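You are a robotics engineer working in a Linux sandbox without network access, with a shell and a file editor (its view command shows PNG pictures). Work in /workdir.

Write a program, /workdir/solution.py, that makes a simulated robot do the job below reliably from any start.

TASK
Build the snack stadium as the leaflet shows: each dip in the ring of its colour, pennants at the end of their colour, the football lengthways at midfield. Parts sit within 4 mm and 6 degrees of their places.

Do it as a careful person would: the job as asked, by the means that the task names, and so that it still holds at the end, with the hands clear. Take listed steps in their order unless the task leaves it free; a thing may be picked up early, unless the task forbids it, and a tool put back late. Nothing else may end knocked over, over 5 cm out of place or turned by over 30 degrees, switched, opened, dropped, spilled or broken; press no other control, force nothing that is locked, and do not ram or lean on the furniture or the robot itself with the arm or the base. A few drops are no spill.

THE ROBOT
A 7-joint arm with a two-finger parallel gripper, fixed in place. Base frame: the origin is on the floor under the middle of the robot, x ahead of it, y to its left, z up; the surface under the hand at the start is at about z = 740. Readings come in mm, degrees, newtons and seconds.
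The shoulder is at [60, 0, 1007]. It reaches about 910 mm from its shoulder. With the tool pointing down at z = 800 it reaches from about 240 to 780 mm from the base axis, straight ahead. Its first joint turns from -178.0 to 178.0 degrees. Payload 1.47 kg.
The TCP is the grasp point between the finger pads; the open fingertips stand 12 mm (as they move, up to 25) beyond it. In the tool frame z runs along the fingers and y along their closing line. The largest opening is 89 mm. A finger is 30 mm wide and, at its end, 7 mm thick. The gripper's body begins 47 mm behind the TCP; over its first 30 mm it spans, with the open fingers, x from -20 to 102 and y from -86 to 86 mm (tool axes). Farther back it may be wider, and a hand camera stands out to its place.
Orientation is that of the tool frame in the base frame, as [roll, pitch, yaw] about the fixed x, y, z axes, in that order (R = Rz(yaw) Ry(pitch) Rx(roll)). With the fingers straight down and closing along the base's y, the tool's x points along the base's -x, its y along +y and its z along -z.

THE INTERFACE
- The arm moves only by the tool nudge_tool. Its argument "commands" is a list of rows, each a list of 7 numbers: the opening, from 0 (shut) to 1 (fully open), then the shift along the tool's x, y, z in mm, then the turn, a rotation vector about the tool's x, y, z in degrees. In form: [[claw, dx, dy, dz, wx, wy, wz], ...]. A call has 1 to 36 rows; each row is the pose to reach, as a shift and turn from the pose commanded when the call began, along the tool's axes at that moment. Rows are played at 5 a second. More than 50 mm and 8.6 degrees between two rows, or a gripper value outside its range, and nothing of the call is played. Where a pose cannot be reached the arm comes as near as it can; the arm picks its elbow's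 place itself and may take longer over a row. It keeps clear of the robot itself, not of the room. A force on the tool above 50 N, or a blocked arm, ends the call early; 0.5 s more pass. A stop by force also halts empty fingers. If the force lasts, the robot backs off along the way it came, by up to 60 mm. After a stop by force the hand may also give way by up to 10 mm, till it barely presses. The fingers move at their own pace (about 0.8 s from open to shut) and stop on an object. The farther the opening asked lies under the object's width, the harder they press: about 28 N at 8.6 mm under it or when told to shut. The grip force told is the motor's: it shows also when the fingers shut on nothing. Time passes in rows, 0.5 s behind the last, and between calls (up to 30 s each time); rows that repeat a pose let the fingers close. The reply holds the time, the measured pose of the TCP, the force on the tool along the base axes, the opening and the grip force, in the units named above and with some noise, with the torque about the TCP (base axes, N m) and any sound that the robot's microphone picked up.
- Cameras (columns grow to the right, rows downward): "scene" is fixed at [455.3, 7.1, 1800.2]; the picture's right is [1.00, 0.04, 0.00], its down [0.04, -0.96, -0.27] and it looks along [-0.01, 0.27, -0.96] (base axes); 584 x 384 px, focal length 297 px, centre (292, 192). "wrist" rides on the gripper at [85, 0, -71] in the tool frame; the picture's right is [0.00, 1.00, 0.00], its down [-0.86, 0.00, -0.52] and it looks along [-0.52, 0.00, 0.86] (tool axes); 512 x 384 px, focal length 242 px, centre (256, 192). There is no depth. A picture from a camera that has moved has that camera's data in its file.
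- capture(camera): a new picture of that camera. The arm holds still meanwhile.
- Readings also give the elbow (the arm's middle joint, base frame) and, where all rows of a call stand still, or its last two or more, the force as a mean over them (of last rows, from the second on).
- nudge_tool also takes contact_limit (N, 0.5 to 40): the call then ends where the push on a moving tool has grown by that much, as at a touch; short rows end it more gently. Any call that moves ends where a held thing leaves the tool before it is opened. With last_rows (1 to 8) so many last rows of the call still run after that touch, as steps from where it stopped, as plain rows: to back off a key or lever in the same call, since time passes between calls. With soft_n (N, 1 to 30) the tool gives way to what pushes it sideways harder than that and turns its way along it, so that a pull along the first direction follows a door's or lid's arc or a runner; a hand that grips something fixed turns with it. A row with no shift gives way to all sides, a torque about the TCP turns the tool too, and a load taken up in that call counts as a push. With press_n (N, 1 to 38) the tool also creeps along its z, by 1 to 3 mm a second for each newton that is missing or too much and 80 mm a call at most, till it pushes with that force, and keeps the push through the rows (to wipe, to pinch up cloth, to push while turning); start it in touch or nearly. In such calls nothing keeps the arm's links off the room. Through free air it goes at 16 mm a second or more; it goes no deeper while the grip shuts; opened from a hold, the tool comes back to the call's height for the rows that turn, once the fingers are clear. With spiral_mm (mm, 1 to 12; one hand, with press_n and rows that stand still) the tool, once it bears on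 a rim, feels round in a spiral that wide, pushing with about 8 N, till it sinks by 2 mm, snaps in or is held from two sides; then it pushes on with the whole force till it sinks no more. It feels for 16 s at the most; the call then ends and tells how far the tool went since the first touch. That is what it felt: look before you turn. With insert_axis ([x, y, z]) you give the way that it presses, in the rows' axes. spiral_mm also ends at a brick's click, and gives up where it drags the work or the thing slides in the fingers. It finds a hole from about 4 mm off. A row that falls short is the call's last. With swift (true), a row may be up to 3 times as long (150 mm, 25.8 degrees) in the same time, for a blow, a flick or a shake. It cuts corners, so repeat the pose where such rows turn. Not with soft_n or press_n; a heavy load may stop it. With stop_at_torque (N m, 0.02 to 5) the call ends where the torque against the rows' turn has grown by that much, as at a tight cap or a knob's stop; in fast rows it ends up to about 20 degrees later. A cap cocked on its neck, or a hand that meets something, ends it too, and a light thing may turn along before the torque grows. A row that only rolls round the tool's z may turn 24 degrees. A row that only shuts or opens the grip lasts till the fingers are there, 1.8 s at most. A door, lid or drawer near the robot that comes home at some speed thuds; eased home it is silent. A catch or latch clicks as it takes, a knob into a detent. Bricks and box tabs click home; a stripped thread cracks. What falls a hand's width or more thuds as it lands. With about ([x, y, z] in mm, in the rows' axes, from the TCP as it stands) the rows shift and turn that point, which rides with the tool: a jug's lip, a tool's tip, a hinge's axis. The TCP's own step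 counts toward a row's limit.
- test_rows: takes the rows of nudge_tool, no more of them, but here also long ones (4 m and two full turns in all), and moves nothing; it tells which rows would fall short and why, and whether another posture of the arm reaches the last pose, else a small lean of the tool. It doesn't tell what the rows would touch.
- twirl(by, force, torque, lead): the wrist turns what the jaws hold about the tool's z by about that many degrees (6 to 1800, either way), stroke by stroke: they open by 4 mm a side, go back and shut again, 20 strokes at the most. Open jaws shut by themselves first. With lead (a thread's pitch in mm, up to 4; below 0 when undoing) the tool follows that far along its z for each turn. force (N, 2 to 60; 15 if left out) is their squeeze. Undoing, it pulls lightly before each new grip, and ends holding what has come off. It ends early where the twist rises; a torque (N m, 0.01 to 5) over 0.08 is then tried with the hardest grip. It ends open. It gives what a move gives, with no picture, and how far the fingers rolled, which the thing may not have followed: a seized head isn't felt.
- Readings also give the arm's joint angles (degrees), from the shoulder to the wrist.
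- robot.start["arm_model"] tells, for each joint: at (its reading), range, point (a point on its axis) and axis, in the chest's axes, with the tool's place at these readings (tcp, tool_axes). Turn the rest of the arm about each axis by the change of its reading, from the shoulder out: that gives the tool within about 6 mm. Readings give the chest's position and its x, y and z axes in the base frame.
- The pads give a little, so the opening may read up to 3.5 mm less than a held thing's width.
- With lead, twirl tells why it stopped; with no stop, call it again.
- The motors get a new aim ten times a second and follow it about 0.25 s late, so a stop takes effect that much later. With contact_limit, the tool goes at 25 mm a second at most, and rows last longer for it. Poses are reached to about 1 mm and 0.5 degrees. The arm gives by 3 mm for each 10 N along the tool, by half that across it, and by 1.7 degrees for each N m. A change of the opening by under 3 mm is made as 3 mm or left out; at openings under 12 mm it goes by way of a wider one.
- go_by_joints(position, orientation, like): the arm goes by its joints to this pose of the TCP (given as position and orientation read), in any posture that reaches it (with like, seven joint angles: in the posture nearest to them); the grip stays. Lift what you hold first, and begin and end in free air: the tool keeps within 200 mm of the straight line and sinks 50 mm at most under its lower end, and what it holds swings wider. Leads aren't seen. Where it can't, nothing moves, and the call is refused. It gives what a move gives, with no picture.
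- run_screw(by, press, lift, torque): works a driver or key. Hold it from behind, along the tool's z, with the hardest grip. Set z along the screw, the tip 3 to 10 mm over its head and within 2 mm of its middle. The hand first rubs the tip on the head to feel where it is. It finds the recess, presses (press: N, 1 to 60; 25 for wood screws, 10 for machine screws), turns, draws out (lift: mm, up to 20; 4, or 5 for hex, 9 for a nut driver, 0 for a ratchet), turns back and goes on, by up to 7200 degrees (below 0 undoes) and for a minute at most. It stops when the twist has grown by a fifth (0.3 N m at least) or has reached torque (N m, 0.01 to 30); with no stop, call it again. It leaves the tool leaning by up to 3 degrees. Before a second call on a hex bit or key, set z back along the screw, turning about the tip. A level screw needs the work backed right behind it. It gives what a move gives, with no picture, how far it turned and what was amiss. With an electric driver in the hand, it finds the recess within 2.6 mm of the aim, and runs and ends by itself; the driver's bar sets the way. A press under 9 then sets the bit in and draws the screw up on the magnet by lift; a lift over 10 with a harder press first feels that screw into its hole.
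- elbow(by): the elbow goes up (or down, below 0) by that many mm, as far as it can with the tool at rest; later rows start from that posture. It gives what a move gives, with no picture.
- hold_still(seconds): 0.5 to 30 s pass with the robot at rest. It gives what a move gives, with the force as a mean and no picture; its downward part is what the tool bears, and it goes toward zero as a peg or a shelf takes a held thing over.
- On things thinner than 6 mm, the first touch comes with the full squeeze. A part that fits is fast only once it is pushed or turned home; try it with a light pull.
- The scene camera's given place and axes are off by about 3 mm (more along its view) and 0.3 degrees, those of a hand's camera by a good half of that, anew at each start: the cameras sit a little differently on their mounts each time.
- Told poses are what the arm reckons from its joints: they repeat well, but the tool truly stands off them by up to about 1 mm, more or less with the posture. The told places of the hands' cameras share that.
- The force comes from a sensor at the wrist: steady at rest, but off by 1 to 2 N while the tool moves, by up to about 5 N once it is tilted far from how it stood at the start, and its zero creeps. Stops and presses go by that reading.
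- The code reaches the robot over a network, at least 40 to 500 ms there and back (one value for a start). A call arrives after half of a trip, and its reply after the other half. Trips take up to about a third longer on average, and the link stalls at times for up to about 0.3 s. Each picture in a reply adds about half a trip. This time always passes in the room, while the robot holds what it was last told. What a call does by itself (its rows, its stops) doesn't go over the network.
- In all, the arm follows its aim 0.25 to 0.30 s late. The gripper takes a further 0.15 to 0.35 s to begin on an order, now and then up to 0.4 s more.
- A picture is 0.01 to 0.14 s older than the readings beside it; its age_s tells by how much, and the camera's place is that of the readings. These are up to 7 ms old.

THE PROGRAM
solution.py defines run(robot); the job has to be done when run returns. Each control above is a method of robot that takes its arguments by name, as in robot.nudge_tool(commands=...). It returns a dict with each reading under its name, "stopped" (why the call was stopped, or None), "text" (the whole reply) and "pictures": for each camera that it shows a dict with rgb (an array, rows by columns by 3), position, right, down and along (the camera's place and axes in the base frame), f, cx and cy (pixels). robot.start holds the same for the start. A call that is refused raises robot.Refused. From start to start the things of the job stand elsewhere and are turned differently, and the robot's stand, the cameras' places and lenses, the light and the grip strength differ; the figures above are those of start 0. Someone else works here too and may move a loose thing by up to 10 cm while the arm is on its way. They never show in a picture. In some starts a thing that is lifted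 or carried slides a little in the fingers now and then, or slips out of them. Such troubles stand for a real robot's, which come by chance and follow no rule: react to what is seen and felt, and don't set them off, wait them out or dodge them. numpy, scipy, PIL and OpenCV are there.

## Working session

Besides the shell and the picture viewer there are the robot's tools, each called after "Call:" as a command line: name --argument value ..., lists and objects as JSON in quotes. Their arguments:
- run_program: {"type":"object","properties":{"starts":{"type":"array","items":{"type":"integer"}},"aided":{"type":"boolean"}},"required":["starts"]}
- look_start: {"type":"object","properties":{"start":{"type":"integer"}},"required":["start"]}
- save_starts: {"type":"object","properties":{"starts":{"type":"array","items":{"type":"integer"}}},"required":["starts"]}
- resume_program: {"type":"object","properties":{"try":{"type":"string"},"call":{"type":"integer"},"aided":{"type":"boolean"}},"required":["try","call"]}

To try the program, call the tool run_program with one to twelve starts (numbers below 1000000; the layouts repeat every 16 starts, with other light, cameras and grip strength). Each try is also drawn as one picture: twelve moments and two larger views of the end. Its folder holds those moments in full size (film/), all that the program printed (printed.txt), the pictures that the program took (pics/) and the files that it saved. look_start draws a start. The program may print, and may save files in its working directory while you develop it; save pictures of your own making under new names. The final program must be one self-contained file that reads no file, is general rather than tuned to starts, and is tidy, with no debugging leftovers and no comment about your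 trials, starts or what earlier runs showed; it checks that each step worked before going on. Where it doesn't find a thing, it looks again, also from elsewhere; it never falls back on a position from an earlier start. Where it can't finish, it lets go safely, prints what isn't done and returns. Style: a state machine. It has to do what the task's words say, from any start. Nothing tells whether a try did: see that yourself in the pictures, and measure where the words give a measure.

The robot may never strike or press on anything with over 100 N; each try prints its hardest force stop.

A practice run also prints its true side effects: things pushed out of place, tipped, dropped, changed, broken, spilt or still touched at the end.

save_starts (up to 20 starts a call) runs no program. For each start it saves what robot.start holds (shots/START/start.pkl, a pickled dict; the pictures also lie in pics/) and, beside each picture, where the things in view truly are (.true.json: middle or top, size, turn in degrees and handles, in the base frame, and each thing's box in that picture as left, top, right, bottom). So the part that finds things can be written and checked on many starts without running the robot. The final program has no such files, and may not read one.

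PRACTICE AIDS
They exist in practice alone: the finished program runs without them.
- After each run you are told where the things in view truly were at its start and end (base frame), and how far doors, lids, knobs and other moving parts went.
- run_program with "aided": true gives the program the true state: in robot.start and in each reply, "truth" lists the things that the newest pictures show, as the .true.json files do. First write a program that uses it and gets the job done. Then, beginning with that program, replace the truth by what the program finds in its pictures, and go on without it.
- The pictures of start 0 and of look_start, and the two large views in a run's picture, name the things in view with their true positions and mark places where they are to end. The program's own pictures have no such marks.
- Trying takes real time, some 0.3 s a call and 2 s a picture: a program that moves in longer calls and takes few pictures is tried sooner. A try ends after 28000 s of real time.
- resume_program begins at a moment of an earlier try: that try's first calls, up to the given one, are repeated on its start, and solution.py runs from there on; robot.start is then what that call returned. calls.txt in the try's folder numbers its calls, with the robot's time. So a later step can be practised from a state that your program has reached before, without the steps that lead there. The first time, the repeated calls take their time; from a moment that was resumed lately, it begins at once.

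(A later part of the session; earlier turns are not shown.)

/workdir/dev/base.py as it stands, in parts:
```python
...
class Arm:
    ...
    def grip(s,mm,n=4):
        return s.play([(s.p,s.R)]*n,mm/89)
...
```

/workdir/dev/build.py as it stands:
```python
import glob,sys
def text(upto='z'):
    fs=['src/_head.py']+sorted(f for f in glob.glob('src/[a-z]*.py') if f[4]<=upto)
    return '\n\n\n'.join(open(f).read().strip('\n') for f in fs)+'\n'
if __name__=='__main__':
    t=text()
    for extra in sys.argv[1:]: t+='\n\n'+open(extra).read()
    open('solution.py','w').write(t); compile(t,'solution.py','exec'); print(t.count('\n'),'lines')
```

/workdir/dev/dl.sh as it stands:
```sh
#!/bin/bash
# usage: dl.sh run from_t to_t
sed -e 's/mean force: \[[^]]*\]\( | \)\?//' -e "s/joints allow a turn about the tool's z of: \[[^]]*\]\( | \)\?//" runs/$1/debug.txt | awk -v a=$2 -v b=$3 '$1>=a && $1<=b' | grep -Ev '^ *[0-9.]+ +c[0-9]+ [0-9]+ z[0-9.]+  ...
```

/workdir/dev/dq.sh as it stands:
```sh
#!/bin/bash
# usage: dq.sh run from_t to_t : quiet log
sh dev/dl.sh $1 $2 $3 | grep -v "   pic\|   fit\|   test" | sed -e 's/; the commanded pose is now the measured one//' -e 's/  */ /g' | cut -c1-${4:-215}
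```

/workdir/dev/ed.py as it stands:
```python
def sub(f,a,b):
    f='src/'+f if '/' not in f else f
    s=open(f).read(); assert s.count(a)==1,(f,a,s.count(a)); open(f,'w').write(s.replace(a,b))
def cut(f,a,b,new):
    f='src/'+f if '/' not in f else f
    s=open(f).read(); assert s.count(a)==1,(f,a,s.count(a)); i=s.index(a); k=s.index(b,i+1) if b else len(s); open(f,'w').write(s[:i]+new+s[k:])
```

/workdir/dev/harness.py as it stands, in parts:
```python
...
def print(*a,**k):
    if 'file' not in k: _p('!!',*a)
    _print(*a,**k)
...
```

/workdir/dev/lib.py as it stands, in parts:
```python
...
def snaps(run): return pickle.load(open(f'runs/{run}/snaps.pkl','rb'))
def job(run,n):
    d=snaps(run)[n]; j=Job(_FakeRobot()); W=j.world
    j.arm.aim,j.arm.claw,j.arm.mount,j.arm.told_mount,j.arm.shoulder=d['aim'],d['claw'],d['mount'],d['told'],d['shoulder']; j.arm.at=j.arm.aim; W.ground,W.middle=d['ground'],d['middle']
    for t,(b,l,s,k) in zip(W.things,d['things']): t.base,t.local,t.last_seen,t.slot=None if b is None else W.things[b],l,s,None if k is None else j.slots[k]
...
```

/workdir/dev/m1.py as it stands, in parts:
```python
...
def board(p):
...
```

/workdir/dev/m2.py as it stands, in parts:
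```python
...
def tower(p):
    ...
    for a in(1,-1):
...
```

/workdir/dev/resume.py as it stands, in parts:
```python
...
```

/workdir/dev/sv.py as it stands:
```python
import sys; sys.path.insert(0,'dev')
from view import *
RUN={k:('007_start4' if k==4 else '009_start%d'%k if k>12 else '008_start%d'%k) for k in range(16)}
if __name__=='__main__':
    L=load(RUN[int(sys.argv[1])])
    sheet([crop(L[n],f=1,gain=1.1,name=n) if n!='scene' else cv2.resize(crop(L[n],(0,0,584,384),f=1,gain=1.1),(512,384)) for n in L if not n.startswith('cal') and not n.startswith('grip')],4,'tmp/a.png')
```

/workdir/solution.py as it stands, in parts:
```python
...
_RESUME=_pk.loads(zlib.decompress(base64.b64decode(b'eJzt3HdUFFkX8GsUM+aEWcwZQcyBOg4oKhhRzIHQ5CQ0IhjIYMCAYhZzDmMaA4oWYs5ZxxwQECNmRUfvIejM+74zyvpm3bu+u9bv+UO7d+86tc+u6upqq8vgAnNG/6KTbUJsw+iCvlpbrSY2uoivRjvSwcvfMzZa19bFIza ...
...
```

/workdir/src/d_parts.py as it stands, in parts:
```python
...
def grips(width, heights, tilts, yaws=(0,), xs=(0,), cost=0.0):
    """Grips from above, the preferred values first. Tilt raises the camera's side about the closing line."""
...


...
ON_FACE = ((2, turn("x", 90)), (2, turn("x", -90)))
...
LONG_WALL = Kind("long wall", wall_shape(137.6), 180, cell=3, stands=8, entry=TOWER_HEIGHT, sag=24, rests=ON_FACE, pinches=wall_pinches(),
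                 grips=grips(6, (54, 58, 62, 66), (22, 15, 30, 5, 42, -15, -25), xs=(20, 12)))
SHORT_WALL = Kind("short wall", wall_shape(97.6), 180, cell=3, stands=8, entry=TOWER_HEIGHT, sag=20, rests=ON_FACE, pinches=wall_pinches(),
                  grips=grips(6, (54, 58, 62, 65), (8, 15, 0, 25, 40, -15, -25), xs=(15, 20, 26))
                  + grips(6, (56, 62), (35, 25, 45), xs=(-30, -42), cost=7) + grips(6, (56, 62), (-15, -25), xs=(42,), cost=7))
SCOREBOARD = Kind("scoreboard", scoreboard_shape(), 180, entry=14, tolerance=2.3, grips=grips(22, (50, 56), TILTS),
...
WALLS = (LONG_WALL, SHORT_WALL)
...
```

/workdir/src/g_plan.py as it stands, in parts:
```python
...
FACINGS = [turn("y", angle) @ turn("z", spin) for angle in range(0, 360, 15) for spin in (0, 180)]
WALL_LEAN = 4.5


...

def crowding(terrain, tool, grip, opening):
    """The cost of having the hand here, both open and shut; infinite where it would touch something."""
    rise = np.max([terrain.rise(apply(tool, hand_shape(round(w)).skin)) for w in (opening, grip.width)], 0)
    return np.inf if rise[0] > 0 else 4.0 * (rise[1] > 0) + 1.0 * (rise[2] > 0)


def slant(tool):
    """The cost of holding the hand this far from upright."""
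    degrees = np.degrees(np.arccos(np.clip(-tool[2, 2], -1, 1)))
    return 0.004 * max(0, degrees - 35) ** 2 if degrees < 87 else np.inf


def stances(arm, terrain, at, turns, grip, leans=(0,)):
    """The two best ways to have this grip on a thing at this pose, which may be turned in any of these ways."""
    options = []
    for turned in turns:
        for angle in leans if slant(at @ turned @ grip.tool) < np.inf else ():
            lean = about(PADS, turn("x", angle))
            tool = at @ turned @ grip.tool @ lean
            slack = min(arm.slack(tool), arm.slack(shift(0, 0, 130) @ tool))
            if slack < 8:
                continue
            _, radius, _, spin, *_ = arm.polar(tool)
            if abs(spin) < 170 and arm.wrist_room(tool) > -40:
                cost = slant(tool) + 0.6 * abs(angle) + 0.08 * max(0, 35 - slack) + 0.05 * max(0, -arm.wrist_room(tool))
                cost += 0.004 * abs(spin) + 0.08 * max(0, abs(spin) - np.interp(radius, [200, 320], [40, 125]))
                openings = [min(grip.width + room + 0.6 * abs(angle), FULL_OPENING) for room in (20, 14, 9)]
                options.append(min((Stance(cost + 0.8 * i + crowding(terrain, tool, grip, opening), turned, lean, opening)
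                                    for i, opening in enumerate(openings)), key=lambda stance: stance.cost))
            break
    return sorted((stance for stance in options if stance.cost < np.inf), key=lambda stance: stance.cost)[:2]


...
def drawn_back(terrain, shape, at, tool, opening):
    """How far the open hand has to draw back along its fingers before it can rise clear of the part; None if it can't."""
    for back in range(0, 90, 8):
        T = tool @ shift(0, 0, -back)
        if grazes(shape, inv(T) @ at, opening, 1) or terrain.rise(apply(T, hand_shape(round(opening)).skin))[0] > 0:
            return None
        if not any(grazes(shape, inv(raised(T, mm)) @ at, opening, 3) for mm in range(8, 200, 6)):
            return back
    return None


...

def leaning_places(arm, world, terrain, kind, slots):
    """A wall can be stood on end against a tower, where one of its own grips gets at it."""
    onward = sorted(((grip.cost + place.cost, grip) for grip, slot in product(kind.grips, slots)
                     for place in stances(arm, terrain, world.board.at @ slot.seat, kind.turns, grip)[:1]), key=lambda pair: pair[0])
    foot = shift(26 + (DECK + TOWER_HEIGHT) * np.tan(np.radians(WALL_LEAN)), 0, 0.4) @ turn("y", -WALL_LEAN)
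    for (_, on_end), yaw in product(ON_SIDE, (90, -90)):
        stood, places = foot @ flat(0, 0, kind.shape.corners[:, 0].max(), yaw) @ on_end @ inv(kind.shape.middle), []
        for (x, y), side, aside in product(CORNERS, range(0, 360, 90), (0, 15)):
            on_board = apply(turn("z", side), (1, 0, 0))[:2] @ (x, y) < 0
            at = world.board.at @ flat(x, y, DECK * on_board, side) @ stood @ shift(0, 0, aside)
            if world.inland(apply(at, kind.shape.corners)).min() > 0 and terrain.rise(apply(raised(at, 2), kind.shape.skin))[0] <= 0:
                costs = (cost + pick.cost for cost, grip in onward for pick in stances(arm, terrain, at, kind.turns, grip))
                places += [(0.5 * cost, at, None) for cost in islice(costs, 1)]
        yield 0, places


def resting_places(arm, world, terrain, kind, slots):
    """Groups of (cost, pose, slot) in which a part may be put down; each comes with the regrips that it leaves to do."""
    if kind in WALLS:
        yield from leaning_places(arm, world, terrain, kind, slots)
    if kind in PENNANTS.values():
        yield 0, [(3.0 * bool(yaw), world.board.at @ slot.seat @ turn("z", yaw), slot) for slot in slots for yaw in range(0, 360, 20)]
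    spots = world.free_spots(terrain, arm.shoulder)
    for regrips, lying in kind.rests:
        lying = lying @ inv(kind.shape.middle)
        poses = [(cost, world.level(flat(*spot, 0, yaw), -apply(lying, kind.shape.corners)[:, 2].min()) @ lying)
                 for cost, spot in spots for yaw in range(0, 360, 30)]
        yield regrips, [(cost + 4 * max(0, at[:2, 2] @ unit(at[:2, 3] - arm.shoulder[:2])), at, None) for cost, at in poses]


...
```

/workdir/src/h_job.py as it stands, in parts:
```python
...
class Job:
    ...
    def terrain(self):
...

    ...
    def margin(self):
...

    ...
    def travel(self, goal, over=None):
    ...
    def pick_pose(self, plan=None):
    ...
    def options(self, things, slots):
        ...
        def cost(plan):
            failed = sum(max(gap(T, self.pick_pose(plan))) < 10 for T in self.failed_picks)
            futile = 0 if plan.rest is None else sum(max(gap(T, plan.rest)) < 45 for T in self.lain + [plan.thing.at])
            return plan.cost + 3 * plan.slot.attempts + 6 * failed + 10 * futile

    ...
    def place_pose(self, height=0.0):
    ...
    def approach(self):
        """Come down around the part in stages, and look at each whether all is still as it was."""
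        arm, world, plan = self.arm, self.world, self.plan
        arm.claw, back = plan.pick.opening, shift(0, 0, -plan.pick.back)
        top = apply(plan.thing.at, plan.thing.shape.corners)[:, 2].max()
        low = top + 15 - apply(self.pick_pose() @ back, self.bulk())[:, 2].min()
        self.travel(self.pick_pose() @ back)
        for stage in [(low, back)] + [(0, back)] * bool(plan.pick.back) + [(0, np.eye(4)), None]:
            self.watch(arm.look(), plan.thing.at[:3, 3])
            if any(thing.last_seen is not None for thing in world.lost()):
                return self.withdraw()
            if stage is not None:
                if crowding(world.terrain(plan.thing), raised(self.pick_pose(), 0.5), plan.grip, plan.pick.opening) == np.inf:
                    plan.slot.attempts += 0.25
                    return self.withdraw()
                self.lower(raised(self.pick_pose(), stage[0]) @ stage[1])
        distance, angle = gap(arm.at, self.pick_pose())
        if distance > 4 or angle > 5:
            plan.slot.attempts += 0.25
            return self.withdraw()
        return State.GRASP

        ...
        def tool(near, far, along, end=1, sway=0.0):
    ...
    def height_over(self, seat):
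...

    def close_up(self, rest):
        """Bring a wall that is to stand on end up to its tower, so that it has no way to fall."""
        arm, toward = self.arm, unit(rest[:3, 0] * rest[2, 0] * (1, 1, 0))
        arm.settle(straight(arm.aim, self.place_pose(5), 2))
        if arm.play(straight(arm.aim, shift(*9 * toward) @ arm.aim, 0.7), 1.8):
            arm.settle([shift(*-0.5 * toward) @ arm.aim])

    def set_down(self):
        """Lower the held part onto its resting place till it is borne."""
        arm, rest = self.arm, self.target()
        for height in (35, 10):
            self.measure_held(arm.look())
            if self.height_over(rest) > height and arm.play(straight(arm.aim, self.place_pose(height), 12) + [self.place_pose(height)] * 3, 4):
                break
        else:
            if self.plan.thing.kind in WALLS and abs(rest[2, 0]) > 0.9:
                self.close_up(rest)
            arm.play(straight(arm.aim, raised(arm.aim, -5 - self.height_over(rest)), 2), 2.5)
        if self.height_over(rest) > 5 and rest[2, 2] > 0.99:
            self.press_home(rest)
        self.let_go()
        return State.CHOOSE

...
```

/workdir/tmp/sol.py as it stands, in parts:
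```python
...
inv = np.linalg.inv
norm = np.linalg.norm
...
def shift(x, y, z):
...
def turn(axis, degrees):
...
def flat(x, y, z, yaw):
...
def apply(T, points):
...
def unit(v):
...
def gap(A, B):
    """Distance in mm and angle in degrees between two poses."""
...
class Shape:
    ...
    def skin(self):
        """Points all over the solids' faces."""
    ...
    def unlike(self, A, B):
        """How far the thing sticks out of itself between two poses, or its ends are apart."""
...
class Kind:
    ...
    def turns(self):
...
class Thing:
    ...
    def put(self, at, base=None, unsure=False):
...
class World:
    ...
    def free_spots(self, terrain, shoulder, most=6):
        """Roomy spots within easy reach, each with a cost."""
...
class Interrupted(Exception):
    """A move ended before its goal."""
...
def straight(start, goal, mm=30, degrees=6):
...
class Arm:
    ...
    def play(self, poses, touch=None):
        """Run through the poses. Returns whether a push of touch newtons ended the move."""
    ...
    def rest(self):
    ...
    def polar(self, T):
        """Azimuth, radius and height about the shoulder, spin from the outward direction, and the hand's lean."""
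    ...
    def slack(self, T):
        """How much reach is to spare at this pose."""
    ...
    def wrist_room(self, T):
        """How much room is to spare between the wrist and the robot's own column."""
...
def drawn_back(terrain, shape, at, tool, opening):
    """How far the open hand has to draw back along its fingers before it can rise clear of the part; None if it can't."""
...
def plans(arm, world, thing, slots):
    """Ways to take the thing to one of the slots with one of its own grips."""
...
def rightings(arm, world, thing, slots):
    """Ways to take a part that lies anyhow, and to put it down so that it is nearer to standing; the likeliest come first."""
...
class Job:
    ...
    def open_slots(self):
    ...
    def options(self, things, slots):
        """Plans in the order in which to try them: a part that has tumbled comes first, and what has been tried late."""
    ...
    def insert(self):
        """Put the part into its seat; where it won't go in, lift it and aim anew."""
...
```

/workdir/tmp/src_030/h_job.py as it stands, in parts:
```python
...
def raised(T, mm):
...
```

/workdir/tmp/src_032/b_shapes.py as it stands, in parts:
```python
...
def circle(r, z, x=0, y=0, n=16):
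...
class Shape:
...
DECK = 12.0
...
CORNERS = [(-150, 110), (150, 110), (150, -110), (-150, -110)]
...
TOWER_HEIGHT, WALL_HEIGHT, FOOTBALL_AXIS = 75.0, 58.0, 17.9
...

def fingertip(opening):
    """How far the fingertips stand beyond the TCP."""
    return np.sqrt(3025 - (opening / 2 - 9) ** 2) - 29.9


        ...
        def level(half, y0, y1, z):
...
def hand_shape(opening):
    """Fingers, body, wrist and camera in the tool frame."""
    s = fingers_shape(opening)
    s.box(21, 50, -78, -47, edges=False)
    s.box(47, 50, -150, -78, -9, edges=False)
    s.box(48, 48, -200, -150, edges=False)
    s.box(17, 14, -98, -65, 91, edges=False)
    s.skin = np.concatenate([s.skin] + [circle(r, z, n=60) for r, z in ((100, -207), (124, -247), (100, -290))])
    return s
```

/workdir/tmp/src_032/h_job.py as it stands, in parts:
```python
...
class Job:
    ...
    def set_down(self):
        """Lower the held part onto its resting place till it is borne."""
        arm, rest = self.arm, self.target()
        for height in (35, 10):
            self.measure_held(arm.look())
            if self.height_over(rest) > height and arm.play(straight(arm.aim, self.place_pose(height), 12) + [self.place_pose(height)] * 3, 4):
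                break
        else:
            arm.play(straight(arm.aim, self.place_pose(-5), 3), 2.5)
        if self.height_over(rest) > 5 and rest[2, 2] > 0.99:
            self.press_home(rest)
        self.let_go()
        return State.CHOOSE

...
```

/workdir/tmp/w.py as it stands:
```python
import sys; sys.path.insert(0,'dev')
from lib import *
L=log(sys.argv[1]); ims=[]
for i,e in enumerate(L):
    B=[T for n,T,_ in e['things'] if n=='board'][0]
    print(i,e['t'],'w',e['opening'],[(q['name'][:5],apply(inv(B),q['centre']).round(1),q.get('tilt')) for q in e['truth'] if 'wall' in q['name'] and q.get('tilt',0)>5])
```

Call:
resume_program --try "033_start17" --call 543 --aided true

```text
start 17: the program ran to its end; ended at 1211 s after 12 calls; force stops 0; side effects: none; picture: runs/037_start17/film.png
truly, at the start (base frame, mm): stadium field middle [419.0, 416.0, 761.0], turned -43.0 degrees; corner tower middle [162.0, 469.0, 778.0], turned 151.0 degrees; corner tower middle [233.0, 534.0, 778.0], turned -55.0 degrees; corner tower middle [382.0, 707.0, 778.0], turned 101.0 degrees; corner tower middle [296.0, 608.0, 778.0], turned -174.0 degrees; long stadium wall middle [203.0, 601.0, 777.0], turned 45.0 degrees; long stadium wall middle [175.0, 629.0, 777.0], turned 45.0 degrees; short stadium wall middle [147.0, 658.0, 777.0], turned 45.0 degrees; short stadium wall middle [119.0, 686.0, 777.0], turned 45.0 degrees; salsa dip middle [521.0, 202.0, 758.0], turned 132.0 degrees; guacamole dip middle [484.0, 136.0, 758.0], turned -151.0 degrees; queso dip middle [597.0, 155.0, 758.0], turned 128.0 degrees; sour cream dip middle [560.0, 87.0, 758.0], turned -62.0 degrees; goal post middle [636.0, 465.0, 792.0], turned -45.0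 degrees; goal post middle [709.0, 372.0, 792.0], turned 91.0 degrees; scoreboard middle [653.0, 181.0, 767.0], turned -47.0 degrees
truly, at the end (base frame, mm): stadium field middle [419.0, 416.0, 761.0], turned -43.0 degrees; corner tower middle [604.0, 394.0, 789.0], turned -42.0 degrees; corner tower middle [384.0, 598.0, 789.0], turned 47.0 degrees; corner tower middle [234.0, 437.0, 789.0], turned 137.0 degrees; long stadium wall middle [345.0, 334.0, 781.0], turned 137.0 degrees; long stadium wall middle [494.0, 496.0, 781.0], turned 137.0 degrees; short stadium wall middle [309.0, 517.0, 781.0], turned 47.0 degrees; short stadium wall middle [638.0, 5.0, 743.0], turned 136.0 degrees; salsa dip middle [425.0, 513.0, 770.0], turned -147.0 degrees; guacamole dip middle [516.0, 429.0, 770.0], turned -128.0 degrees; queso dip middle [324.0, 404.0, 770.0], turned 171.0 degrees; sour cream dip middle [415.0, 320.0, 770.0], turned -40.0 degrees; goal post middle [337.0, 493.0, 804.0], turned -43.0 degrees; goal post middle [502.0, 339.0, 804.0], turned 137.0 degrees; scoreboard middle [653.0, 181.0, 767.0], turned -47.0 degrees; blue pennant middle [670.0, 282.0, 791.0], turned 51.0 degrees
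```

```bash
cd /workdir && sh dev/dl.sh 037_start17 1190 1220 | cut -c1-170 | head -14; python tmp/w.py 037_start17
```

```text
1197.7    c544 24  [40.51 -0.01  0.4   0.19  0.14  0.  ] F[-0.9  -1.49 -0.02] M[-0.    0.01 -0.19] w57.9 g28 
1197.7    pic 0 call 545
1197.7      held s0.95 n137 [ 0.04 -0.1   0.79  0.06  0.16 -0.09] SLID [-0.63  0.3  -0.07 -0.52 -0.13  0.2 ]
1200.2    c546 5 co5 [ 7.68  0.31 -0.04  0.17  0.01  0.2 ] F[-0.7  -1.28 -0.24] M[ 0.03  0.02 -0.15] w57.9 g28 
1201.7    c547 4  [7.74 0.29 0.2  0.24 0.08 0.2 ] F[-0.7  -1.41  0.05] M[ 0.01 -0.01 -0.16] w57.9 g28 
1204.2    c548 12 co2.0 [1.44 0.5  0.26 0.24 0.08 0.2 ] F[-0.2  -1.49 -0.02] M[-0.    0.   -0.18] w57.9 g28 stopped in row 9: TOUCH
1204.2    pic 1 call 549
1205.9    c550 1  z844.3 F[-1.2, 0.7, -0.3] M[-0.1, -0.15, 0.04] w78.1 g0 
1205.9    pic 2 call 551
1205.9    pic 3 call 552
1205.9    pic 4 call 553
1211.0    c554 17  z921.6 F[-1.0, 0.9, -0.5] M[-0.14, -0.16, 0.01] w78.1 g0 
1211.0    pic 5 call 555
0 1197.7 w 57.9 [('short', array([ 329.4, -149.9,  138.5]), 90)]
1 1204.2 w 57.9 [('short', array([ 329.5, -150. ,   99.5]), 90)]
2 1205.9 w 78.1 [('short', array([ 319.6, -149.6,   99.5]), 90)]
3 1205.9 w 78.1 [('short', array([ 335.2, -150.2,   99.5]), 90)]
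4 1205.9 w 78.1 [('short', array([ 425.8, -152.2,   36.7]), 90)]
5 1211.0 w 78.1 [('short', array([ 440.7, -152.1,    4.8]), 90)]
```

```bash
cd /workdir && PYTHONPATH=dev python - <<'EOF'
from ed import *
sub('src/h_job.py','''            if self.plan.thing.kind in WALLS and abs(rest[2, 0]) > 0.9:
                self.close_up(rest)
            arm.play(straight(arm.aim, raised(arm.aim, -5 - self.height_over(rest)), 2), 2.5)
''','''            arm.play(straight(arm.aim, self.place_pose(-5), 3), 2.5)
''')
cut('src/h_job.py','    def close_up(self, rest):','    def set_down(self):','')
sub('src/g_plan.py','WALL_LEAN = 4.5\n','')
cut('src/g_plan.py','def leaning_places','def resting_places','''def perches(arm, world, terrain, kind, slots):
    """A wall can be laid across a tower's top, where a level hand gets at both its faces beside the tower."""
    onward = sorted(((grip.cost + place.cost, grip) for grip, slot in product(kind.grips, slots) if abs(grip.tool[0, 3]) > 26
                     for place in stances(arm, terrain, world.board.at @ slot.seat, kind.turns, grip)[:1]), key=lambda pair: pair[0])
    distinct = list({grip: cost for cost, grip in reversed(onward)}.items())[:-9:-1]
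    for _, lying in ON_FACE:
        places = []
        for (x, y), yaw, along in product(CORNERS, range(0, 360, 18), (10, -10)):
            at = world.board.at @ flat(x, y, DECK + TOWER_HEIGHT + 3, yaw) @ shift(along, 0, 0) @ lying @ inv(kind.shape.middle)
            if terrain.rise(apply(raised(at, 2), kind.shape.skin))[0] <= 0:
                costs = (cost + pick.cost for grip, cost in distinct for pick in stances(arm, terrain, at, kind.turns, grip))
                places += [(0.5 * cost, at, None) for cost in islice(costs, 1)]
        yield 0, places


''')
sub('src/g_plan.py','yield from leaning_places(','yield from perches(')
sub('src/g_plan.py','''def crowding(terrain, tool, grip, opening):
    """The cost of having the hand here, both open and shut; infinite where it would touch something."""
    rise = np.max([terrain.rise(apply(tool, hand_shape(round(w)).skin)) for w in (opening, grip.width)], 0)
''','''def level(tool):
    return tool[2, 2] > -0.1


def hand_rise(terrain, tool, opening):
    """How far the hand would have to rise to keep each margin. A level hand is only used with the wrist bulging upward."""
    points = apply(tool, hand_shape(round(opening)).skin)
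    if level(tool):
        points[-len(WRIST):, 2] = points[-len(WRIST):, 2].clip(tool[2, 3] - 55)
    return terrain.rise(points)


def crowding(terrain, tool, grip, opening):
    """The cost of having the hand here, both open and shut; infinite where it would touch something."""
    rise = np.max([hand_rise(terrain, tool, w) for w in (opening, grip.width)], 0)
''')
sub('src/g_plan.py','if degrees < 87 else','if degrees < 94 else')
sub('src/g_plan.py','terrain.rise(apply(T, hand_shape(round(opening)).skin))[0] > 0','hand_rise(terrain, T, opening)[0] > 0')
sub('src/g_plan.py','''            if slack < 8:
                continue
''','''            if level(tool) and tool[:2, 2] @ unit(tool[:2, 3] - arm.shoulder[:2]) > 0.7:
                break
            if slack < 8:
                continue
''')
sub('src/b_shapes.py','''    s.skin = np.concatenate([s.skin] + [circle(r, z, n=60) for r, z in ((100, -207), (124, -247), (100, -290))])
''','''    s.skin = np.r_[s.skin, WRIST]
''')
sub('src/b_shapes.py','''def fingertip(opening):''','''WRIST = np.concatenate([circle(r, z, n=60) for r, z in ((100, -207), (124, -247), (100, -290))])


def fingertip(opening):''')
sub('src/d_parts.py','''(22, 15, 30, 5, 42, -15, -25), xs=(20, 12)))''','''(22, 15, 30, 5, 42, -15, -25), xs=(20, 12))
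                 + grips(6, (58, 62, 66), (15, 22, 5, 30), xs=(36,), cost=3))''')
sub('src/d_parts.py','''xs=(15, 20, 26))
''','''xs=(15, 20, 26, 33))
''')
sub('src/h_job.py','''        self.travel(self.pick_pose() @ back)
''','''        self.travel(self.pick_pose() @ back)
        if level(arm.aim) and arm.joints[5] < 10:
            raise Interrupted("the wrist would hang too low")
''')
EOF
cat tmp/cov.py
```

```text
import sys,glob; sys.path.insert(0,'dev')
from lib import *
import sol
# for each layout and wall stage: places reachable with a pinch taken from a flat wall
done=set()
for run in sorted(glob.glob('runs/02[67]*')+glob.glob('runs/03*'),reverse=True):
    run=run[5:]; lay=int(run.split('start')[1])%16
    if lay in done: continue
    try: S=snaps(run)
    except Exception: continue
    stages={}
    for n in sorted(S):
        d=S[n]
        if d['state']=='approach' and d['plan'] and 11<=d['plan'][1]<=14: stages.setdefault(sum(t[3] is not None for t in d['things']),n)
    if len(stages)<4: continue
    done.add(lay); out=[]
    for n in stages.values():
        j=job(run,n); W=j.world; t=j.plan.thing; kind=t.kind; slots=[s for s in j.open_slots() if s.kind is kind]
        ter=W.terrain(t); res=set()
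        for _,spot in W.free_spots(ter,j.arm.shoulder)[:3]:
            for yaw in range(0,360,45):
                at=W.level(flat(*spot,0,yaw),3)@turn('x',90)@inv(kind.shape.middle)
                if ter.rise(apply(raised(at,2),kind.shape.skin))[0]>0: continue
                t.put(at)
                for p in islice(rightings(j.arm,W,t,slots),40):
                    if p.rest[2,3]>W.table+4.5 or abs(p.rest[2,1])<.9: res.add((round(p.cost),'E' if abs(p.rest[2,0])>.5 else 'R',*(inv(W.board.at)@p.rest)[:2,3].round(-1).astype(int).tolist()))
            if len({r[1:] for r in res})>=4: break
        out.append('%d/%d%s'%(len({r[1:] for r in res if r[1]=='E'}),len({r[1:] for r in res if r[1]=='R'}),'(%d)'%min(res)[0] if res else ''))
    print(lay,run,out,flush=True)
```

```bash
cd /workdir && cat > tmp/cov.py <<'EOF'
import sys,glob; sys.path.insert(0,'dev')
from lib import *
import sol
done=set()
for run in sorted(glob.glob('runs/02[67]*')+glob.glob('runs/03[012]*'),reverse=True):
    run=run[5:]; lay=int(run.split('start')[1])%16
    if lay in done: continue
    try: S=snaps(run)
    except Exception: continue
    stages={}
    for n in sorted(S):
        d=S[n]
        if d['state']=='approach' and d['plan'] and 11<=d['plan'][1]<=14: stages.setdefault(sum(t[3] is not None for t in d['things']),n)
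    if len(stages)<4: continue
    done.add(lay); out=[]
    for n in stages.values():
        j=job(run,n); W=j.world; t=j.plan.thing; kind=t.kind; slots=[s for s in j.open_slots() if s.kind is kind]
        ter=W.terrain(t); t0=time.process_time(); P=[p for _,p in perches(j.arm,W,ter,kind,slots)]; t1=time.process_time()
        at=W.level(flat(*W.free_spots(ter,j.arm.shoulder)[0][1],0,30),3)@turn('x',90)@inv(kind.shape.middle); t.put(at)
        R=[p for p in islice(rightings(j.arm,W,t,slots),60) if p.rest[2,3]>W.table+50]
        out.append('%d/%d(%.0f) r%d(%.0f) %.0f+%.0fs'%(len(P[0]),len(P[1]),min([p[0] for p in P[0]]+[99]),len(R),min([p.cost for p in R]+[99]),t1-t0,time.process_time()-t1))
    print(lay,out,flush=True)
EOF
time python tmp/cov.py
```

```text
5 ['3/3(13) r60(27) 1+1s', '5/5(10) r60(25) 1+1s', '5/5(11) r60(24) 1+1s', '9/9(11) r60(24) 1+1s']
1 ['1/1(11) r0(99) 1+1s', '2/2(13) r0(99) 0+1s', '0/0(99) r0(99) 1+1s', '5/5(13) r0(99) 1+1s']
0 ['1/1(12) r20(25) 1+2s', '3/3(12) r60(26) 1+1s', '2/2(11) r34(24) 1+2s', '8/8(11) r36(26) 1+2s']
4 ['2/2(12) r56(26) 0+1s', '2/2(12) r56(26) 0+1s', '0/0(99) r0(99) 1+2s', '0/0(99) r0(99) 1+2s']
3 ['0/0(99) r0(99) 1+1s', '1/1(10) r8(25) 0+1s', '1/1(12) r4(25) 1+1s', '4/4(13) r12(27) 1+1s']
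2 ['13/12(9) r60(22) 2+2s', '13/12(9) r60(22) 2+2s', '15/15(11) r60(24) 2+3s', '23/23(11) r60(24) 2+3s']
9 ['12/12(9) r60(22) 2+3s', '14/14(10) r60(23) 2+3s', '14/14(11) r60(24) 3+3s', '20/20(11) r60(24) 2+3s']
7 ['0/0(99) r0(99) 0+1s', '0/0(99) r0(99) 0+1s', '0/0(99) r0(99) 0+2s', '0/0(99) r0(99) 0+2s']
14 ['0/0(99) r0(99) 1+2s', '0/0(99) r0(99) 1+1s', '3/3(12) r30(24) 1+2s', '8/8(11) r52(24) 1+2s']
13 ['1/1(12) r12(25) 1+2s', '2/2(12) r24(25) 1+2s', '1/1(11) r12(25) 1+3s', '6/6(11) r36(26) 1+2s']
11 ['2/2(13) r38(26) 1+1s', '2/2(12) r38(26) 1+1s', '1/1(14) r22(27) 1+3s', '6/6(11) r60(24) 1+1s']
8 ['3/3(11) r60(24) 1+1s', '3/3(11) r54(24) 1+1s', '2/2(13) r30(26) 1+2s', '2/2(13) r36(26) 1+2s']
6 ['10/10(9) r54(22) 1+2s', '10/10(10) r54(22) 1+2s', '10/10(11) r54(24) 2+2s', '15/15(11) r54(24) 1+2s']
10 ['1/1(12) r4(29) 1+1s', '1/1(12) r4(28) 1+1s', '1/1(14) r4(27) 1+1s', '5/5(11) r28(24) 1+2s']
real	2m27.061s
user	2m35.910s
sys	0m0.255s
```

```bash
cd /workdir && cat > tmp/c2.py <<'EOF'
import sys,glob; sys.path.insert(0,'dev')
from lib import *
from collections import Counter
for run in('030_start7','031_start20','031_start19'):
    S=snaps(run); stages={}
    for n in sorted(S):
        d=S[n]
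        if d['state']=='approach' and d['plan'] and 11<=d['plan'][1]<=14: stages.setdefault(sum(t[3] is not None for t in d['things']),n)
    for n in list(stages.values())[::3]:
        j=job(run,n); W=j.world; arm=j.arm; t=j.plan.thing; kind=t.kind; slots=[s for s in j.open_slots() if s.kind is kind]; ter=W.terrain(t)
        on=[g for g in kind.grips if abs(g.tool[0,3])>26 and any(stances(arm,ter,W.board.at@s.seat,kind.turns,g) for s in slots)]
        print(run,kind.name,'onward',len(on),[round(norm(apply(W.board.at,(x,y,0))[:2]-arm.shoulder[:2])) for x,y in CORNERS])
        g=on[0] if on else kind.grips[-1]; C=Counter()
        for (x,y),yaw,along in product(CORNERS,range(0,360,18),(10,-10)):
            at=W.board.at@flat(x,y,DECK+TOWER_HEIGHT+3,yaw)@shift(along,0,0)@turn('x',90)@inv(kind.shape.middle)
            tool=at@kind.turns[along<0]@g.tool
            pts=apply(tool,hand_shape(15).skin); loc=hand_shape(15).skin[:,2]
            r='wall' if ter.rise(apply(raised(at,2),kind.shape.skin))[0]>0 else 'out' if tool[:2,2]@unit(tool[:2,3]-arm.shoulder[:2])>.7 else 'slack' if min(arm.slack(tool),arm.slack(raised(tool,130)))<8 else 'room' if arm.wrist_room(tool)<-40 else 'spin' if abs(arm.polar(tool)[3])>170 else 'finger' if ter.rise(pts[loc>-10])[0]>0 else 'body' if ter.rise(pts[loc>-201])[0]>0 else 'wrist' if hand_rise(ter,tool,15)[0]>0 else 'ok'
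            C[r]+=1
        print('   ',dict(C))
EOF
python tmp/c2.py
```

```text
030_start7 long wall onward 10 [655, 362, 365, 657]
    {'wall': 160}
030_start7 short wall onward 15 [650, 357, 362, 653]
    {'wall': 160}
031_start20 long wall onward 10 [483, 525, 339, 268]
    {'wall': 136, 'out': 6, 'body': 6, 'spin': 2, 'slack': 10}
031_start20 short wall onward 17 [482, 525, 339, 268]
    {'wall': 137, 'out': 9, 'body': 4, 'slack': 6, 'spin': 2, 'finger': 1, 'wrist': 1}
031_start19 long wall onward 10 [637, 597, 379, 440]
    {'out': 10, 'body': 4, 'spin': 1, 'wall': 128, 'slack': 16, 'wrist': 1}
031_start19 short wall onward 16 [636, 597, 379, 439]
    {'out': 10, 'ok': 2, 'body': 2, 'slack': 17, 'wall': 128, 'spin': 1}
```

```bash
cd /workdir && sed -i 's/DECK + TOWER_HEIGHT + 3, yaw/DECK + TOWER_HEIGHT + 4, yaw/' src/g_plan.py && sed -i 's/TOWER_HEIGHT+3/TOWER_HEIGHT+4/' tmp/c2.py && python tmp/c2.py && time python tmp/cov.py
```

```text
030_start7 long wall onward 10 [655, 362, 365, 657]
    {'wall': 50, 'body': 33, 'out': 24, 'slack': 25, 'spin': 6, 'wrist': 10, 'ok': 12}
030_start7 short wall onward 15 [650, 357, 362, 653]
    {'body': 18, 'slack': 42, 'out': 26, 'wall': 32, 'finger': 18, 'ok': 19, 'spin': 4, 'wrist': 1}
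031_start20 long wall onward 10 [483, 525, 339, 268]
    {'out': 30, 'body': 45, 'spin': 7, 'wall': 40, 'slack': 21, 'ok': 12, 'wrist': 4, 'room': 1}
031_start20 short wall onward 17 [482, 525, 339, 268]
    {'out': 31, 'finger': 15, 'body': 24, 'wrist': 2, 'wall': 36, 'slack': 22, 'spin': 7, 'ok': 21, 'room': 2}
031_start19 long wall onward 10 [637, 597, 379, 440]
    {'out': 32, 'body': 33, 'spin': 5, 'wall': 36, 'slack': 40, 'wrist': 1, 'ok': 13}
031_start19 short wall onward 16 [636, 597, 379, 439]
    {'out': 34, 'ok': 14, 'body': 17, 'slack': 47, 'wall': 32, 'spin': 6, 'finger': 9, 'wrist': 1}
5 ['23/23(9) r60(22) 3+4s', '26/26(9) r60(22) 3+4s', '24/24(11) r60(24) 3+4s', '28/28(11) r60(24) 3+4s']
1 ['18/18(10) r0(99) 2+2s', '20/20(9) r0(99) 2+2s', '16/16(11) r0(99) 2+2s', '22/22(11) r0(99) 2+2s']
0 ['21/21(9) r60(22) 3+4s', '24/24(9) r60(22) 3+4s', '23/23(11) r54(24) 3+4s', '33/33(11) r36(24) 3+4s']
4 ['20/20(9) r60(22) 3+4s', '32/32(9) r60(22) 3+4s', '25/25(11) r60(24) 4+5s', '36/36(11) r60(24) 3+5s']
3 ['20/20(9) r12(22) 2+3s', '22/22(10) r36(23) 2+3s', '22/22(11) r12(24) 3+3s', '24/24(11) r12(24) 2+3s']
2 ['18/18(9) r60(22) 3+4s', '21/21(9) r60(22) 3+4s', '24/24(11) r60(24) 3+4s', '37/37(11) r60(24) 3+4s']
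9 ['21/21(9) r60(22) 3+4s', '25/25(10) r60(23) 3+4s', '25/25(11) r60(24) 4+5s', '36/36(11) r60(24) 3+5s']
7 ['25/25(9) r60(22) 3+4s', '25/25(9) r60(22) 3+4s', '27/27(11) r54(24) 3+4s', '30/30(11) r60(24) 3+4s']
14 ['19/19(9) r54(22) 3+4s', '20/20(9) r54(23) 3+4s', '22/22(11) r36(24) 3+4s', '28/28(11) r54(24) 3+4s']
13 ['20/19(9) r36(22) 3+4s', '23/22(9) r36(22) 3+4s', '24/24(11) r36(24) 3+5s', '30/30(11) r36(24) 3+5s']
11 ['19/19(9) r60(22) 3+3s', '21/21(10) r60(23) 3+4s', '22/22(11) r60(24) 3+4s', '30/30(11) r60(23) 3+4s']
8 ['18/18(9) r60(23) 3+4s', '21/21(9) r54(23) 3+4s', '18/18(11) r54(24) 4+5s', '25/25(11) r60(24) 3+5s']
6 ['16/16(9) r54(22) 2+3s', '19/19(10) r54(22) 2+3s', '18/18(11) r54(24) 3+4s', '26/26(11) r54(24) 2+3s']
10 ['20/20(9) r12(22) 3+3s', '20/20(10) r12(23) 3+3s', '17/17(11) r12(25) 3+3s', '24/24(10) r36(23) 2+3s']
real	6m9.060s
user	6m16.063s
sys	0m0.223s
```

```bash
cd /workdir && cat > tmp/st.py <<'EOF'
_STOP=lambda j,name: name=='choose' and (_ST['t']>_RESUME.setdefault('t0',_ST['t'] or 1e9)+600 or j.plan is not None and _RESUME['things'][j.world.things.index(j.plan.thing)][3] is None and j.plan.thing.slot is not None and j.arm.robot.n>_RESUME['n']) if _ST['t'] else False
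Job.report=lambda s: None
EOF
python dev/resume.py 032_start17 527 tmp/st.py
```

```text
resume choose 527
```

Call:
resume_program --try "032_start17" --call 527 --aided true

```text
start 17: the program ran to its end; ended at 1848 s after 334 calls; force stops 0; side effects: none; picture: runs/038_start17/film.png
truly, at the start (base frame, mm): stadium field middle [419.0, 416.0, 761.0], turned -43.0 degrees; corner tower middle [162.0, 469.0, 778.0], turned 151.0 degrees; corner tower middle [233.0, 534.0, 778.0], turned -55.0 degrees; corner tower middle [382.0, 707.0, 778.0], turned 101.0 degrees; corner tower middle [296.0, 608.0, 778.0], turned -174.0 degrees; long stadium wall middle [203.0, 601.0, 777.0], turned 45.0 degrees; long stadium wall middle [175.0, 629.0, 777.0], turned 45.0 degrees; short stadium wall middle [147.0, 658.0, 777.0], turned 45.0 degrees; short stadium wall middle [119.0, 686.0, 777.0], turned 45.0 degrees; salsa dip middle [521.0, 202.0, 758.0], turned 132.0 degrees; guacamole dip middle [484.0, 136.0, 758.0], turned -151.0 degrees; queso dip middle [597.0, 155.0, 758.0], turned 128.0 degrees; sour cream dip middle [560.0, 87.0, 758.0], turned -62.0 degrees; goal post middle [636.0, 465.0, 792.0], turned -45.0 degrees; goal post middle [709.0, 372.0, 792.0], turned 91.0 degrees; scoreboard middle [653.0, 181.0, 767.0], turned -47.0 degrees
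truly, at the end (base frame, mm): stadium field middle [419.0, 416.0, 761.0], turned -43.0 degrees; corner tower middle [454.0, 233.0, 789.0], turned 138.0 degrees; corner tower middle [604.0, 394.0, 789.0], turned -42.0 degrees; corner tower middle [384.0, 598.0, 789.0], turned 47.0 degrees; long stadium wall middle [345.0, 334.0, 781.0], turned 137.0 degrees; long stadium wall middle [494.0, 496.0, 781.0], turned 137.0 degrees; short stadium wall middle [309.0, 517.0, 781.0], turned 47.0 degrees; short stadium wall middle [227.0, 430.0, 830.0], turned -133.0 degrees; salsa dip middle [425.0, 513.0, 770.0], turned -147.0 degrees; guacamole dip middle [516.0, 429.0, 770.0], turned -128.0 degrees; queso dip middle [324.0, 404.0, 770.0], turned 171.0 degrees; sour cream dip middle [415.0, 320.0, 770.0], turned -40.0 degrees; goal post middle [337.0, 493.0, 804.0], turned -43.0 degrees; goal post middle [502.0, 339.0, 804.0], turned 137.0 degrees; scoreboard middle [653.0, 181.0, 767.0], turned -47.0 degrees; blue pennant middle [670.0, 282.0, 791.0], turned 51.0 degrees
```

```bash
cd /workdir && sh dev/dq.sh 038_start17 1150 1400 240 | grep -v "held s" | head -60
```

```text
1172.0 GRASP call 536
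1174.5 c537 4 z782.7 F[-0.8, -0.6, -1.0] M[0.14, -0.17, 0.01] w62.7 g0 
1176.8 c538 8 co2.5 z777.4 F[-0.7, -0.6, -0.7] M[0.12, -0.15, 0.0] w62.7 g0 
1178.2 c539 3 z779.2 F[-1.0, -0.5, -1.4] M[0.13, -0.2, -0.01] w62.7 g0 
1180.3 c540 4 z779.4 F[-0.9, 0.0, -0.4] M[0.13, -0.16, 0.0] w57.9 g28 
1182.4 c541 5 co5 z809.0 F[-0.5, -0.7, -1.8] M[0.16, -0.14, 0.02] w57.9 g28 
1182.4 CARRY call 541
1187.8 SET_DOWN call 542
1190.1 c544 5 co4 [ -0.05 -34.56 -0.12 0.01 -0.16 -0.14] F[ 1.25 1.1 -0.08] M[0.01 0.01 0.22] w57.9 g28 
1192.9 c546 7 co4 [ -0.35 -10.36 -0.16 0.01 -0.16 -0.14] F[ 0.98 0.9 -0.2 ] M[ 0.01 -0. 0.17] w57.9 g28 
1195.1 c547 8 co2.5 [-0.01 1.34 -0.18 0.01 -0.16 -0.14] F[ 1.29 0. -0.17] M[0.02 0.01 0.22] w57.9 g28 stopped in row 7: TOUCH
1197.0 c548 4 z842.8 F[-1.1, 0.6, -0.6] M[-0.1, -0.18, -0.01] w78.1 g0 
1199.6 c549 9 z884.9 F[-1.0, 0.7, -0.3] M[-0.1, -0.14, -0.02] w78.1 g0 
1199.6 CHOOSE call 549 [100 13 -18 118 -29 62 123]
1199.6 EXAMINE call 549
1227.7 hunt short wall 25 pics 5 [224.4 443.2 830. ] u[-0.42 -0.91 -0.02] marks [ 3.1 -3.46] cpu 5 [([225.0, 442.0, 830.0], 90)]
1227.7 CHOOSE call 565 [160 -14 -75 110 -19 75 -79]
1227.7 UNWIND call 565 [160 -14 -75 110 -19 75 -79]
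1239.8 CHOOSE call 567 [ 76 -15 0 114 0 81 0]
1239.8 the short wall at (150, 0) on the board cost 22.1 grip 0.2 pick 1.3 place 1.1 open 78/78 at [ 2.67 -9.98 29. ] w 58 REST [249. 411. 830.] u[-0.73 0.68 0. ] back 0 0 pick [ 70. 473. 840. 85. -1. 15.] place [ 69. 46
1239.8 APPROACH call 568
1255.9 GRASP call 576
1258.2 c577 4 z839.9 F[-0.8, 0.2, -0.5] M[-0.04, -0.12, 0.0] w62.7 g0 
1260.6 c578 8 co2.5 z835.6 F[-0.6, 0.5, -0.6] M[-0.07, -0.1, 0.0] w62.7 g0 
1261.9 c579 3 z836.7 F[-0.7, 0.5, -0.3] M[-0.07, -0.11, 0.0] w62.7 g0 
1263.9 c580 4 z836.7 F[-0.8, 0.8, 0.0] M[-0.11, -0.09, -0.01] w57.6 g29 
1266.0 c581 5 co5 z866.9 F[-0.7, 0.3, -0.9] M[-0.06, -0.11, 0.01] w57.6 g28 
1266.0 CARRY call 581
1272.6 SET_DOWN call 582
1275.7 c584 8 co4 [ 0.03 -34.98 0.34 -0.11 0.11 -0.01] F[-0.11 1.1 0.85] M[-0.11 -0.04 0. ] w57.6 g28 
1278.5 c586 7 co4 [-0.21 -9.68 0.32 -0.08 -0.06 -0.19] F[0.37 1.2 0.48] M[-0.07 -0.03 0.09] w57.6 g28 
1280.6 c587 8 co2.5 [ 0.18 1.02 0.15 -0.08 -0.06 -0.19] F[0.16 0.7 0.56] M[-0.09 -0.02 0.05] w57.6 g28 stopped in row 7: TOUCH
1282.8 c588 4 z836.7 F[-0.3, 0.3, -1.0] M[-0.09, -0.02, 0.02] w77.4 g0 
1285.3 c589 9 z882.7 F[-0.6, 0.3, -1.0] M[-0.07, -0.06, 0.02] w77.4 g0 
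1285.3 CHOOSE call 589 [ 76 15 -11 111 8 68 15]
1285.3 EXAMINE call 589
1315.2 hunt short wall 25 pics 5 [228.1 431.5 831.4] u[-0.73 0.68 -0.05] marks [ 3.14 -3.09] cpu 4 [([227.0, 431.0, 830.0], 90)]
1315.2 CHOOSE call 605 [145 -10 -62 112 -15 74 -82]
1315.2 UNWIND call 605 [145 -10 -62 112 -15 74 -82]
1326.5 CHOOSE call 607 [ 75 -15 0 114 0 81 0]
1326.5 the short wall at (150, 0) on the board cost 22.1 grip 0.5 pick 1.1 place 1.1 open 78/78 at [ 5.17 8.95 29. ] w 58 REST [249. 411. 830.] u[-0.73 0.68 0. ] back 0 0 pick [ 69. 459. 840. -21. -3. -30.] place [ 69. 45
1326.5 APPROACH call 608
1341.4 GRASP call 616
1343.6 c617 4 z840.0 F[-0.5, -0.5, -1.0] M[0.11, -0.1, 0.02] w62.4 g0 
1346.0 c618 8 co2.5 z835.7 F[-0.7, -0.5, -0.9] M[0.1, -0.14, 0.0] w62.4 g0 
1347.3 c619 3 z836.5 F[-0.4, -0.5, -1.1] M[0.12, -0.11, 0.02] w62.4 g0 
1349.3 c620 4 z836.7 F[-0.2, -0.4, -0.2] M[0.06, -0.09, 0.01] w57.9 g28 
1351.3 c621 5 co5 z866.7 F[-0.7, -0.5, -1.6] M[0.1, -0.14, -0.01] w57.9 g28 
1351.3 CARRY call 621
1354.0 SET_DOWN call 622
1357.0 c624 8 co4 [ 0.21 35.24 -0.01 -0.08 -0.04 -0.13] F[ 1. -1.4 -0.11] M[-0.02 0.01 -0.18] w57.9 g28 
1359.8 c626 7 co4 [-0.02 10.21 0.34 0.01 -0.01 -0.29] F[ 1.07 -1.5 -0.04] M[-0.01 0. -0.21] w57.9 g28 
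1362.2 c627 8 co2.5 [-0.4 -1.29 0.02 0.01 -0.01 -0.29] F[ 0.64 -0.5 -0.19] M[ 0. 0.01 -0.13] w57.9 g28 stopped in row 8: TOUCH
1364.1 c628 4 z837.6 F[-0.5, -0.4, -1.0] M[0.1, -0.11, 0.0] w77.4 g0 
1366.7 c629 9 z884.5 F[-0.7, -0.8, -1.2] M[0.16, -0.16, -0.01] w77.4 g0 
1366.7 CHOOSE call 629 [ 48 -7 20 149 -41 13 60]
1366.7 EXAMINE call 629
1396.7 hunt short wall 25 pics 5 [227.5 430.3 831.4] u[-0.73 0.68 -0.05] marks [ 3.12 -3.09] cpu 4 [([227.0, 430.0, 830.0], 90)]
1396.7 CHOOSE call 645 [117 -6 -38 112 -9 73 -87]
1396.7 the short wall at (150, 0) on the board cost 22.1 grip 0.5 pick 1.1 place 1.1 open 78/78 at [ 5.17 8.95 29. ] w 58 REST [249. 411. 830.] u[-0.73 0.68 0. ] back 0 0 pick [ 69. 457. 840. -21. -3. -30.] place [ 69. 45
```

```bash
cd /workdir && grep "   test" runs/038_start17/debug.txt | awk '$1>1230 && $1<1330' | cut -c1-230 | head -8; cat > tmp/c3.py <<'EOF'
import sys; sys.path.insert(0,'dev')
from lib import *
j=job(sys.argv[1],int(sys.argv[2])); W=j.world; arm=j.arm; t=j.plan.thing; slots=[s for s in j.open_slots() if s.kind is t.kind]; ter=W.terrain(t)
P=sorted(plans(arm,W,t,slots),key=lambda p:p.cost); print(len(P))
for p in P[:8]:
    pick=j.pick_pose(p); print('%.1f'%p.cost,p.grip.tool[:3,3],arm.polar(pick).round(),p.pick.opening,'back',drawn_back(ter,t.shape,t.at,pick,p.pick.opening),'dir',pick[:3,2])
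EOF
python tmp/c3.py 038_start17 567; python tmp/c3.py 038_start17 607
```

```text
2
24.9 [-48.88  -0.    59.83] [  76.  449.  829. -137.   91.    1.] 26.0 back 40 dir [0.87 0.5  0.02]
27.3 [-48.88  -0.    53.83] [  76.  455.  830. -137.   91.    1.] 26.0 back 48 dir [0.87 0.5  0.02]
10
24.0 [-47.07  -0.    54.88] [ 74. 431. 830.  -1. -93.   2.] 26.0 back 48 dir [ 0.95 -0.31  0.04]
24.0 [-48.88  -0.    59.83] [ 75. 432. 830.   9. -92.   3.] 26.0 back 40 dir [ 0.99 -0.14  0.04]
24.7 [-47.07  -0.    60.88] [ 75. 434. 830.  -2. -93.   2.] 26.0 back 40 dir [ 0.95 -0.31  0.04]
26.5 [-48.88  -0.    53.83] [ 74. 429. 830.   9. -92.   3.] 26.0 back 48 dir [ 0.99 -0.14  0.04]
31.6 [45.11 -0.   55.59] [ 74. 433. 830. 169.  93.  -1.] 26.0 back 40 dir [ 0.88 -0.47  0.05]
32.3 [45.11 -0.   61.59] [ 75. 436. 830. 168.  93.  -1.] 26.0 back 32 dir [ 0.88 -0.47  0.05]
33.4 [20.93 -0.   63.88] [ 74. 458. 833. 127.  77.   2.] 35.6 back 24 dir [ 0.37 -0.9  -0.23]
34.4 [45.11 -0.   55.59] [ 74. 433. 830. 169.  93.  -1.] 26.0 back 40 dir [ 0.88 -0.47  0.05]
```

```bash
cd /workdir && grep -c "test" runs/038_start17/debug.txt; grep "test_rows" runs/038_start17/calls.txt | sed -n '/^56[0-9]\|^60[0-9]/p'; cat >> tmp/c3.py <<'EOF'
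for j.plan in islice(j.options([t],slots),6):
    p=j.plan; print('%.1f'%p.cost,p.grip.width,None if p.rest is None else gap(p.rest,t.at))
EOF
python tmp/c3.py 038_start17 607 | tail -6
```

```text
0
560 1217.2 s test_rows
563 1222.5 s test_rows
568 1243.0 s test_rows
600 1304.5 s test_rows
603 1309.9 s test_rows
608 1330.0 s test_rows
22.1 58.0 (np.float64(2.564026157579971), np.float64(179.74594242800273))
22.1 58.0 (np.float64(2.564026157579971), np.float64(179.74594242800273))
22.1 58.0 (np.float64(2.564026157579971), np.float64(179.74594242800273))
22.1 58.0 (np.float64(2.564026157579971), np.float64(179.74594242800273))
22.2 58.0 (np.float64(300.10251059889794), np.float64(2.9987156982207743))
22.2 58.0 (np.float64(300.10251059889794), np.float64(2.9987156982207743))
```

```bash
cd /workdir && PYTHONPATH=dev python - <<'EOF'
from ed import *
sub('src/h_job.py','''            futile = 0 if plan.rest is None else sum(max(gap(T, plan.rest)) < 45 for T in self.lain + [plan.thing.at])
''','''            futile = 0 if plan.rest is None else sum(plan.thing.shape.unlike(T, plan.rest) < 25 for T in self.lain + [plan.thing.at])
''')
sub('src/g_plan.py','[(0.5 * cost, at, None)','[(0.7 * cost, at, None)')
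EOF
python dev/resume.py 038_start17 567 tmp/st.py
```

```text
resume choose 567
```

Call:
resume_program --try "038_start17" --call 567 --aided true

```text
start 17: the program ran to its end; ended at 1438 s after 75 calls; force stops 0; side effects: none; picture: runs/039_start17/film.png
truly, at the start (base frame, mm): stadium field middle [419.0, 416.0, 761.0], turned -43.0 degrees; corner tower middle [162.0, 469.0, 778.0], turned 151.0 degrees; corner tower middle [233.0, 534.0, 778.0], turned -55.0 degrees; corner tower middle [382.0, 707.0, 778.0], turned 101.0 degrees; corner tower middle [296.0, 608.0, 778.0], turned -174.0 degrees; long stadium wall middle [203.0, 601.0, 777.0], turned 45.0 degrees; long stadium wall middle [175.0, 629.0, 777.0], turned 45.0 degrees; short stadium wall middle [147.0, 658.0, 777.0], turned 45.0 degrees; short stadium wall middle [119.0, 686.0, 777.0], turned 45.0 degrees; salsa dip middle [521.0, 202.0, 758.0], turned 132.0 degrees; guacamole dip middle [484.0, 136.0, 758.0], turned -151.0 degrees; queso dip middle [597.0, 155.0, 758.0], turned 128.0 degrees; sour cream dip middle [560.0, 87.0, 758.0], turned -62.0 degrees; goal post middle [636.0, 465.0, 792.0], turned -45.0 degrees; goal post middle [709.0, 372.0, 792.0], turned 91.0 degrees; scoreboard middle [653.0, 181.0, 767.0], turned -47.0 degrees
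truly, at the end (base frame, mm): stadium field middle [419.0, 416.0, 761.0], turned -43.0 degrees; corner tower middle [454.0, 233.0, 789.0], turned 137.0 degrees; corner tower middle [604.0, 394.0, 789.0], turned -43.0 degrees; corner tower middle [384.0, 598.0, 789.0], turned 47.0 degrees; corner tower middle [234.0, 437.0, 789.0], turned 137.0 degrees; long stadium wall middle [344.0, 335.0, 781.0], turned 137.0 degrees; long stadium wall middle [494.0, 496.0, 781.0], turned 137.0 degrees; short stadium wall middle [309.0, 517.0, 781.0], turned 47.0 degrees; short stadium wall middle [528.0, 313.0, 781.0], turned -133.0 degrees; salsa dip middle [425.0, 513.0, 770.0], turned -147.0 degrees; guacamole dip middle [516.0, 429.0, 770.0], turned -128.0 degrees; queso dip middle [324.0, 404.0, 770.0], turned 171.0 degrees; sour cream dip middle [415.0, 320.0, 770.0], turned -40.0 degrees; goal post middle [337.0, 493.0, 804.0], turned -43.0 degrees; goal post middle [502.0, 339.0, 804.0], turned 137.0 degrees; scoreboard middle [653.0, 181.0, 767.0], turned -47.0 degrees
Interrupted in APPROACH: the wrist would hang too low
```

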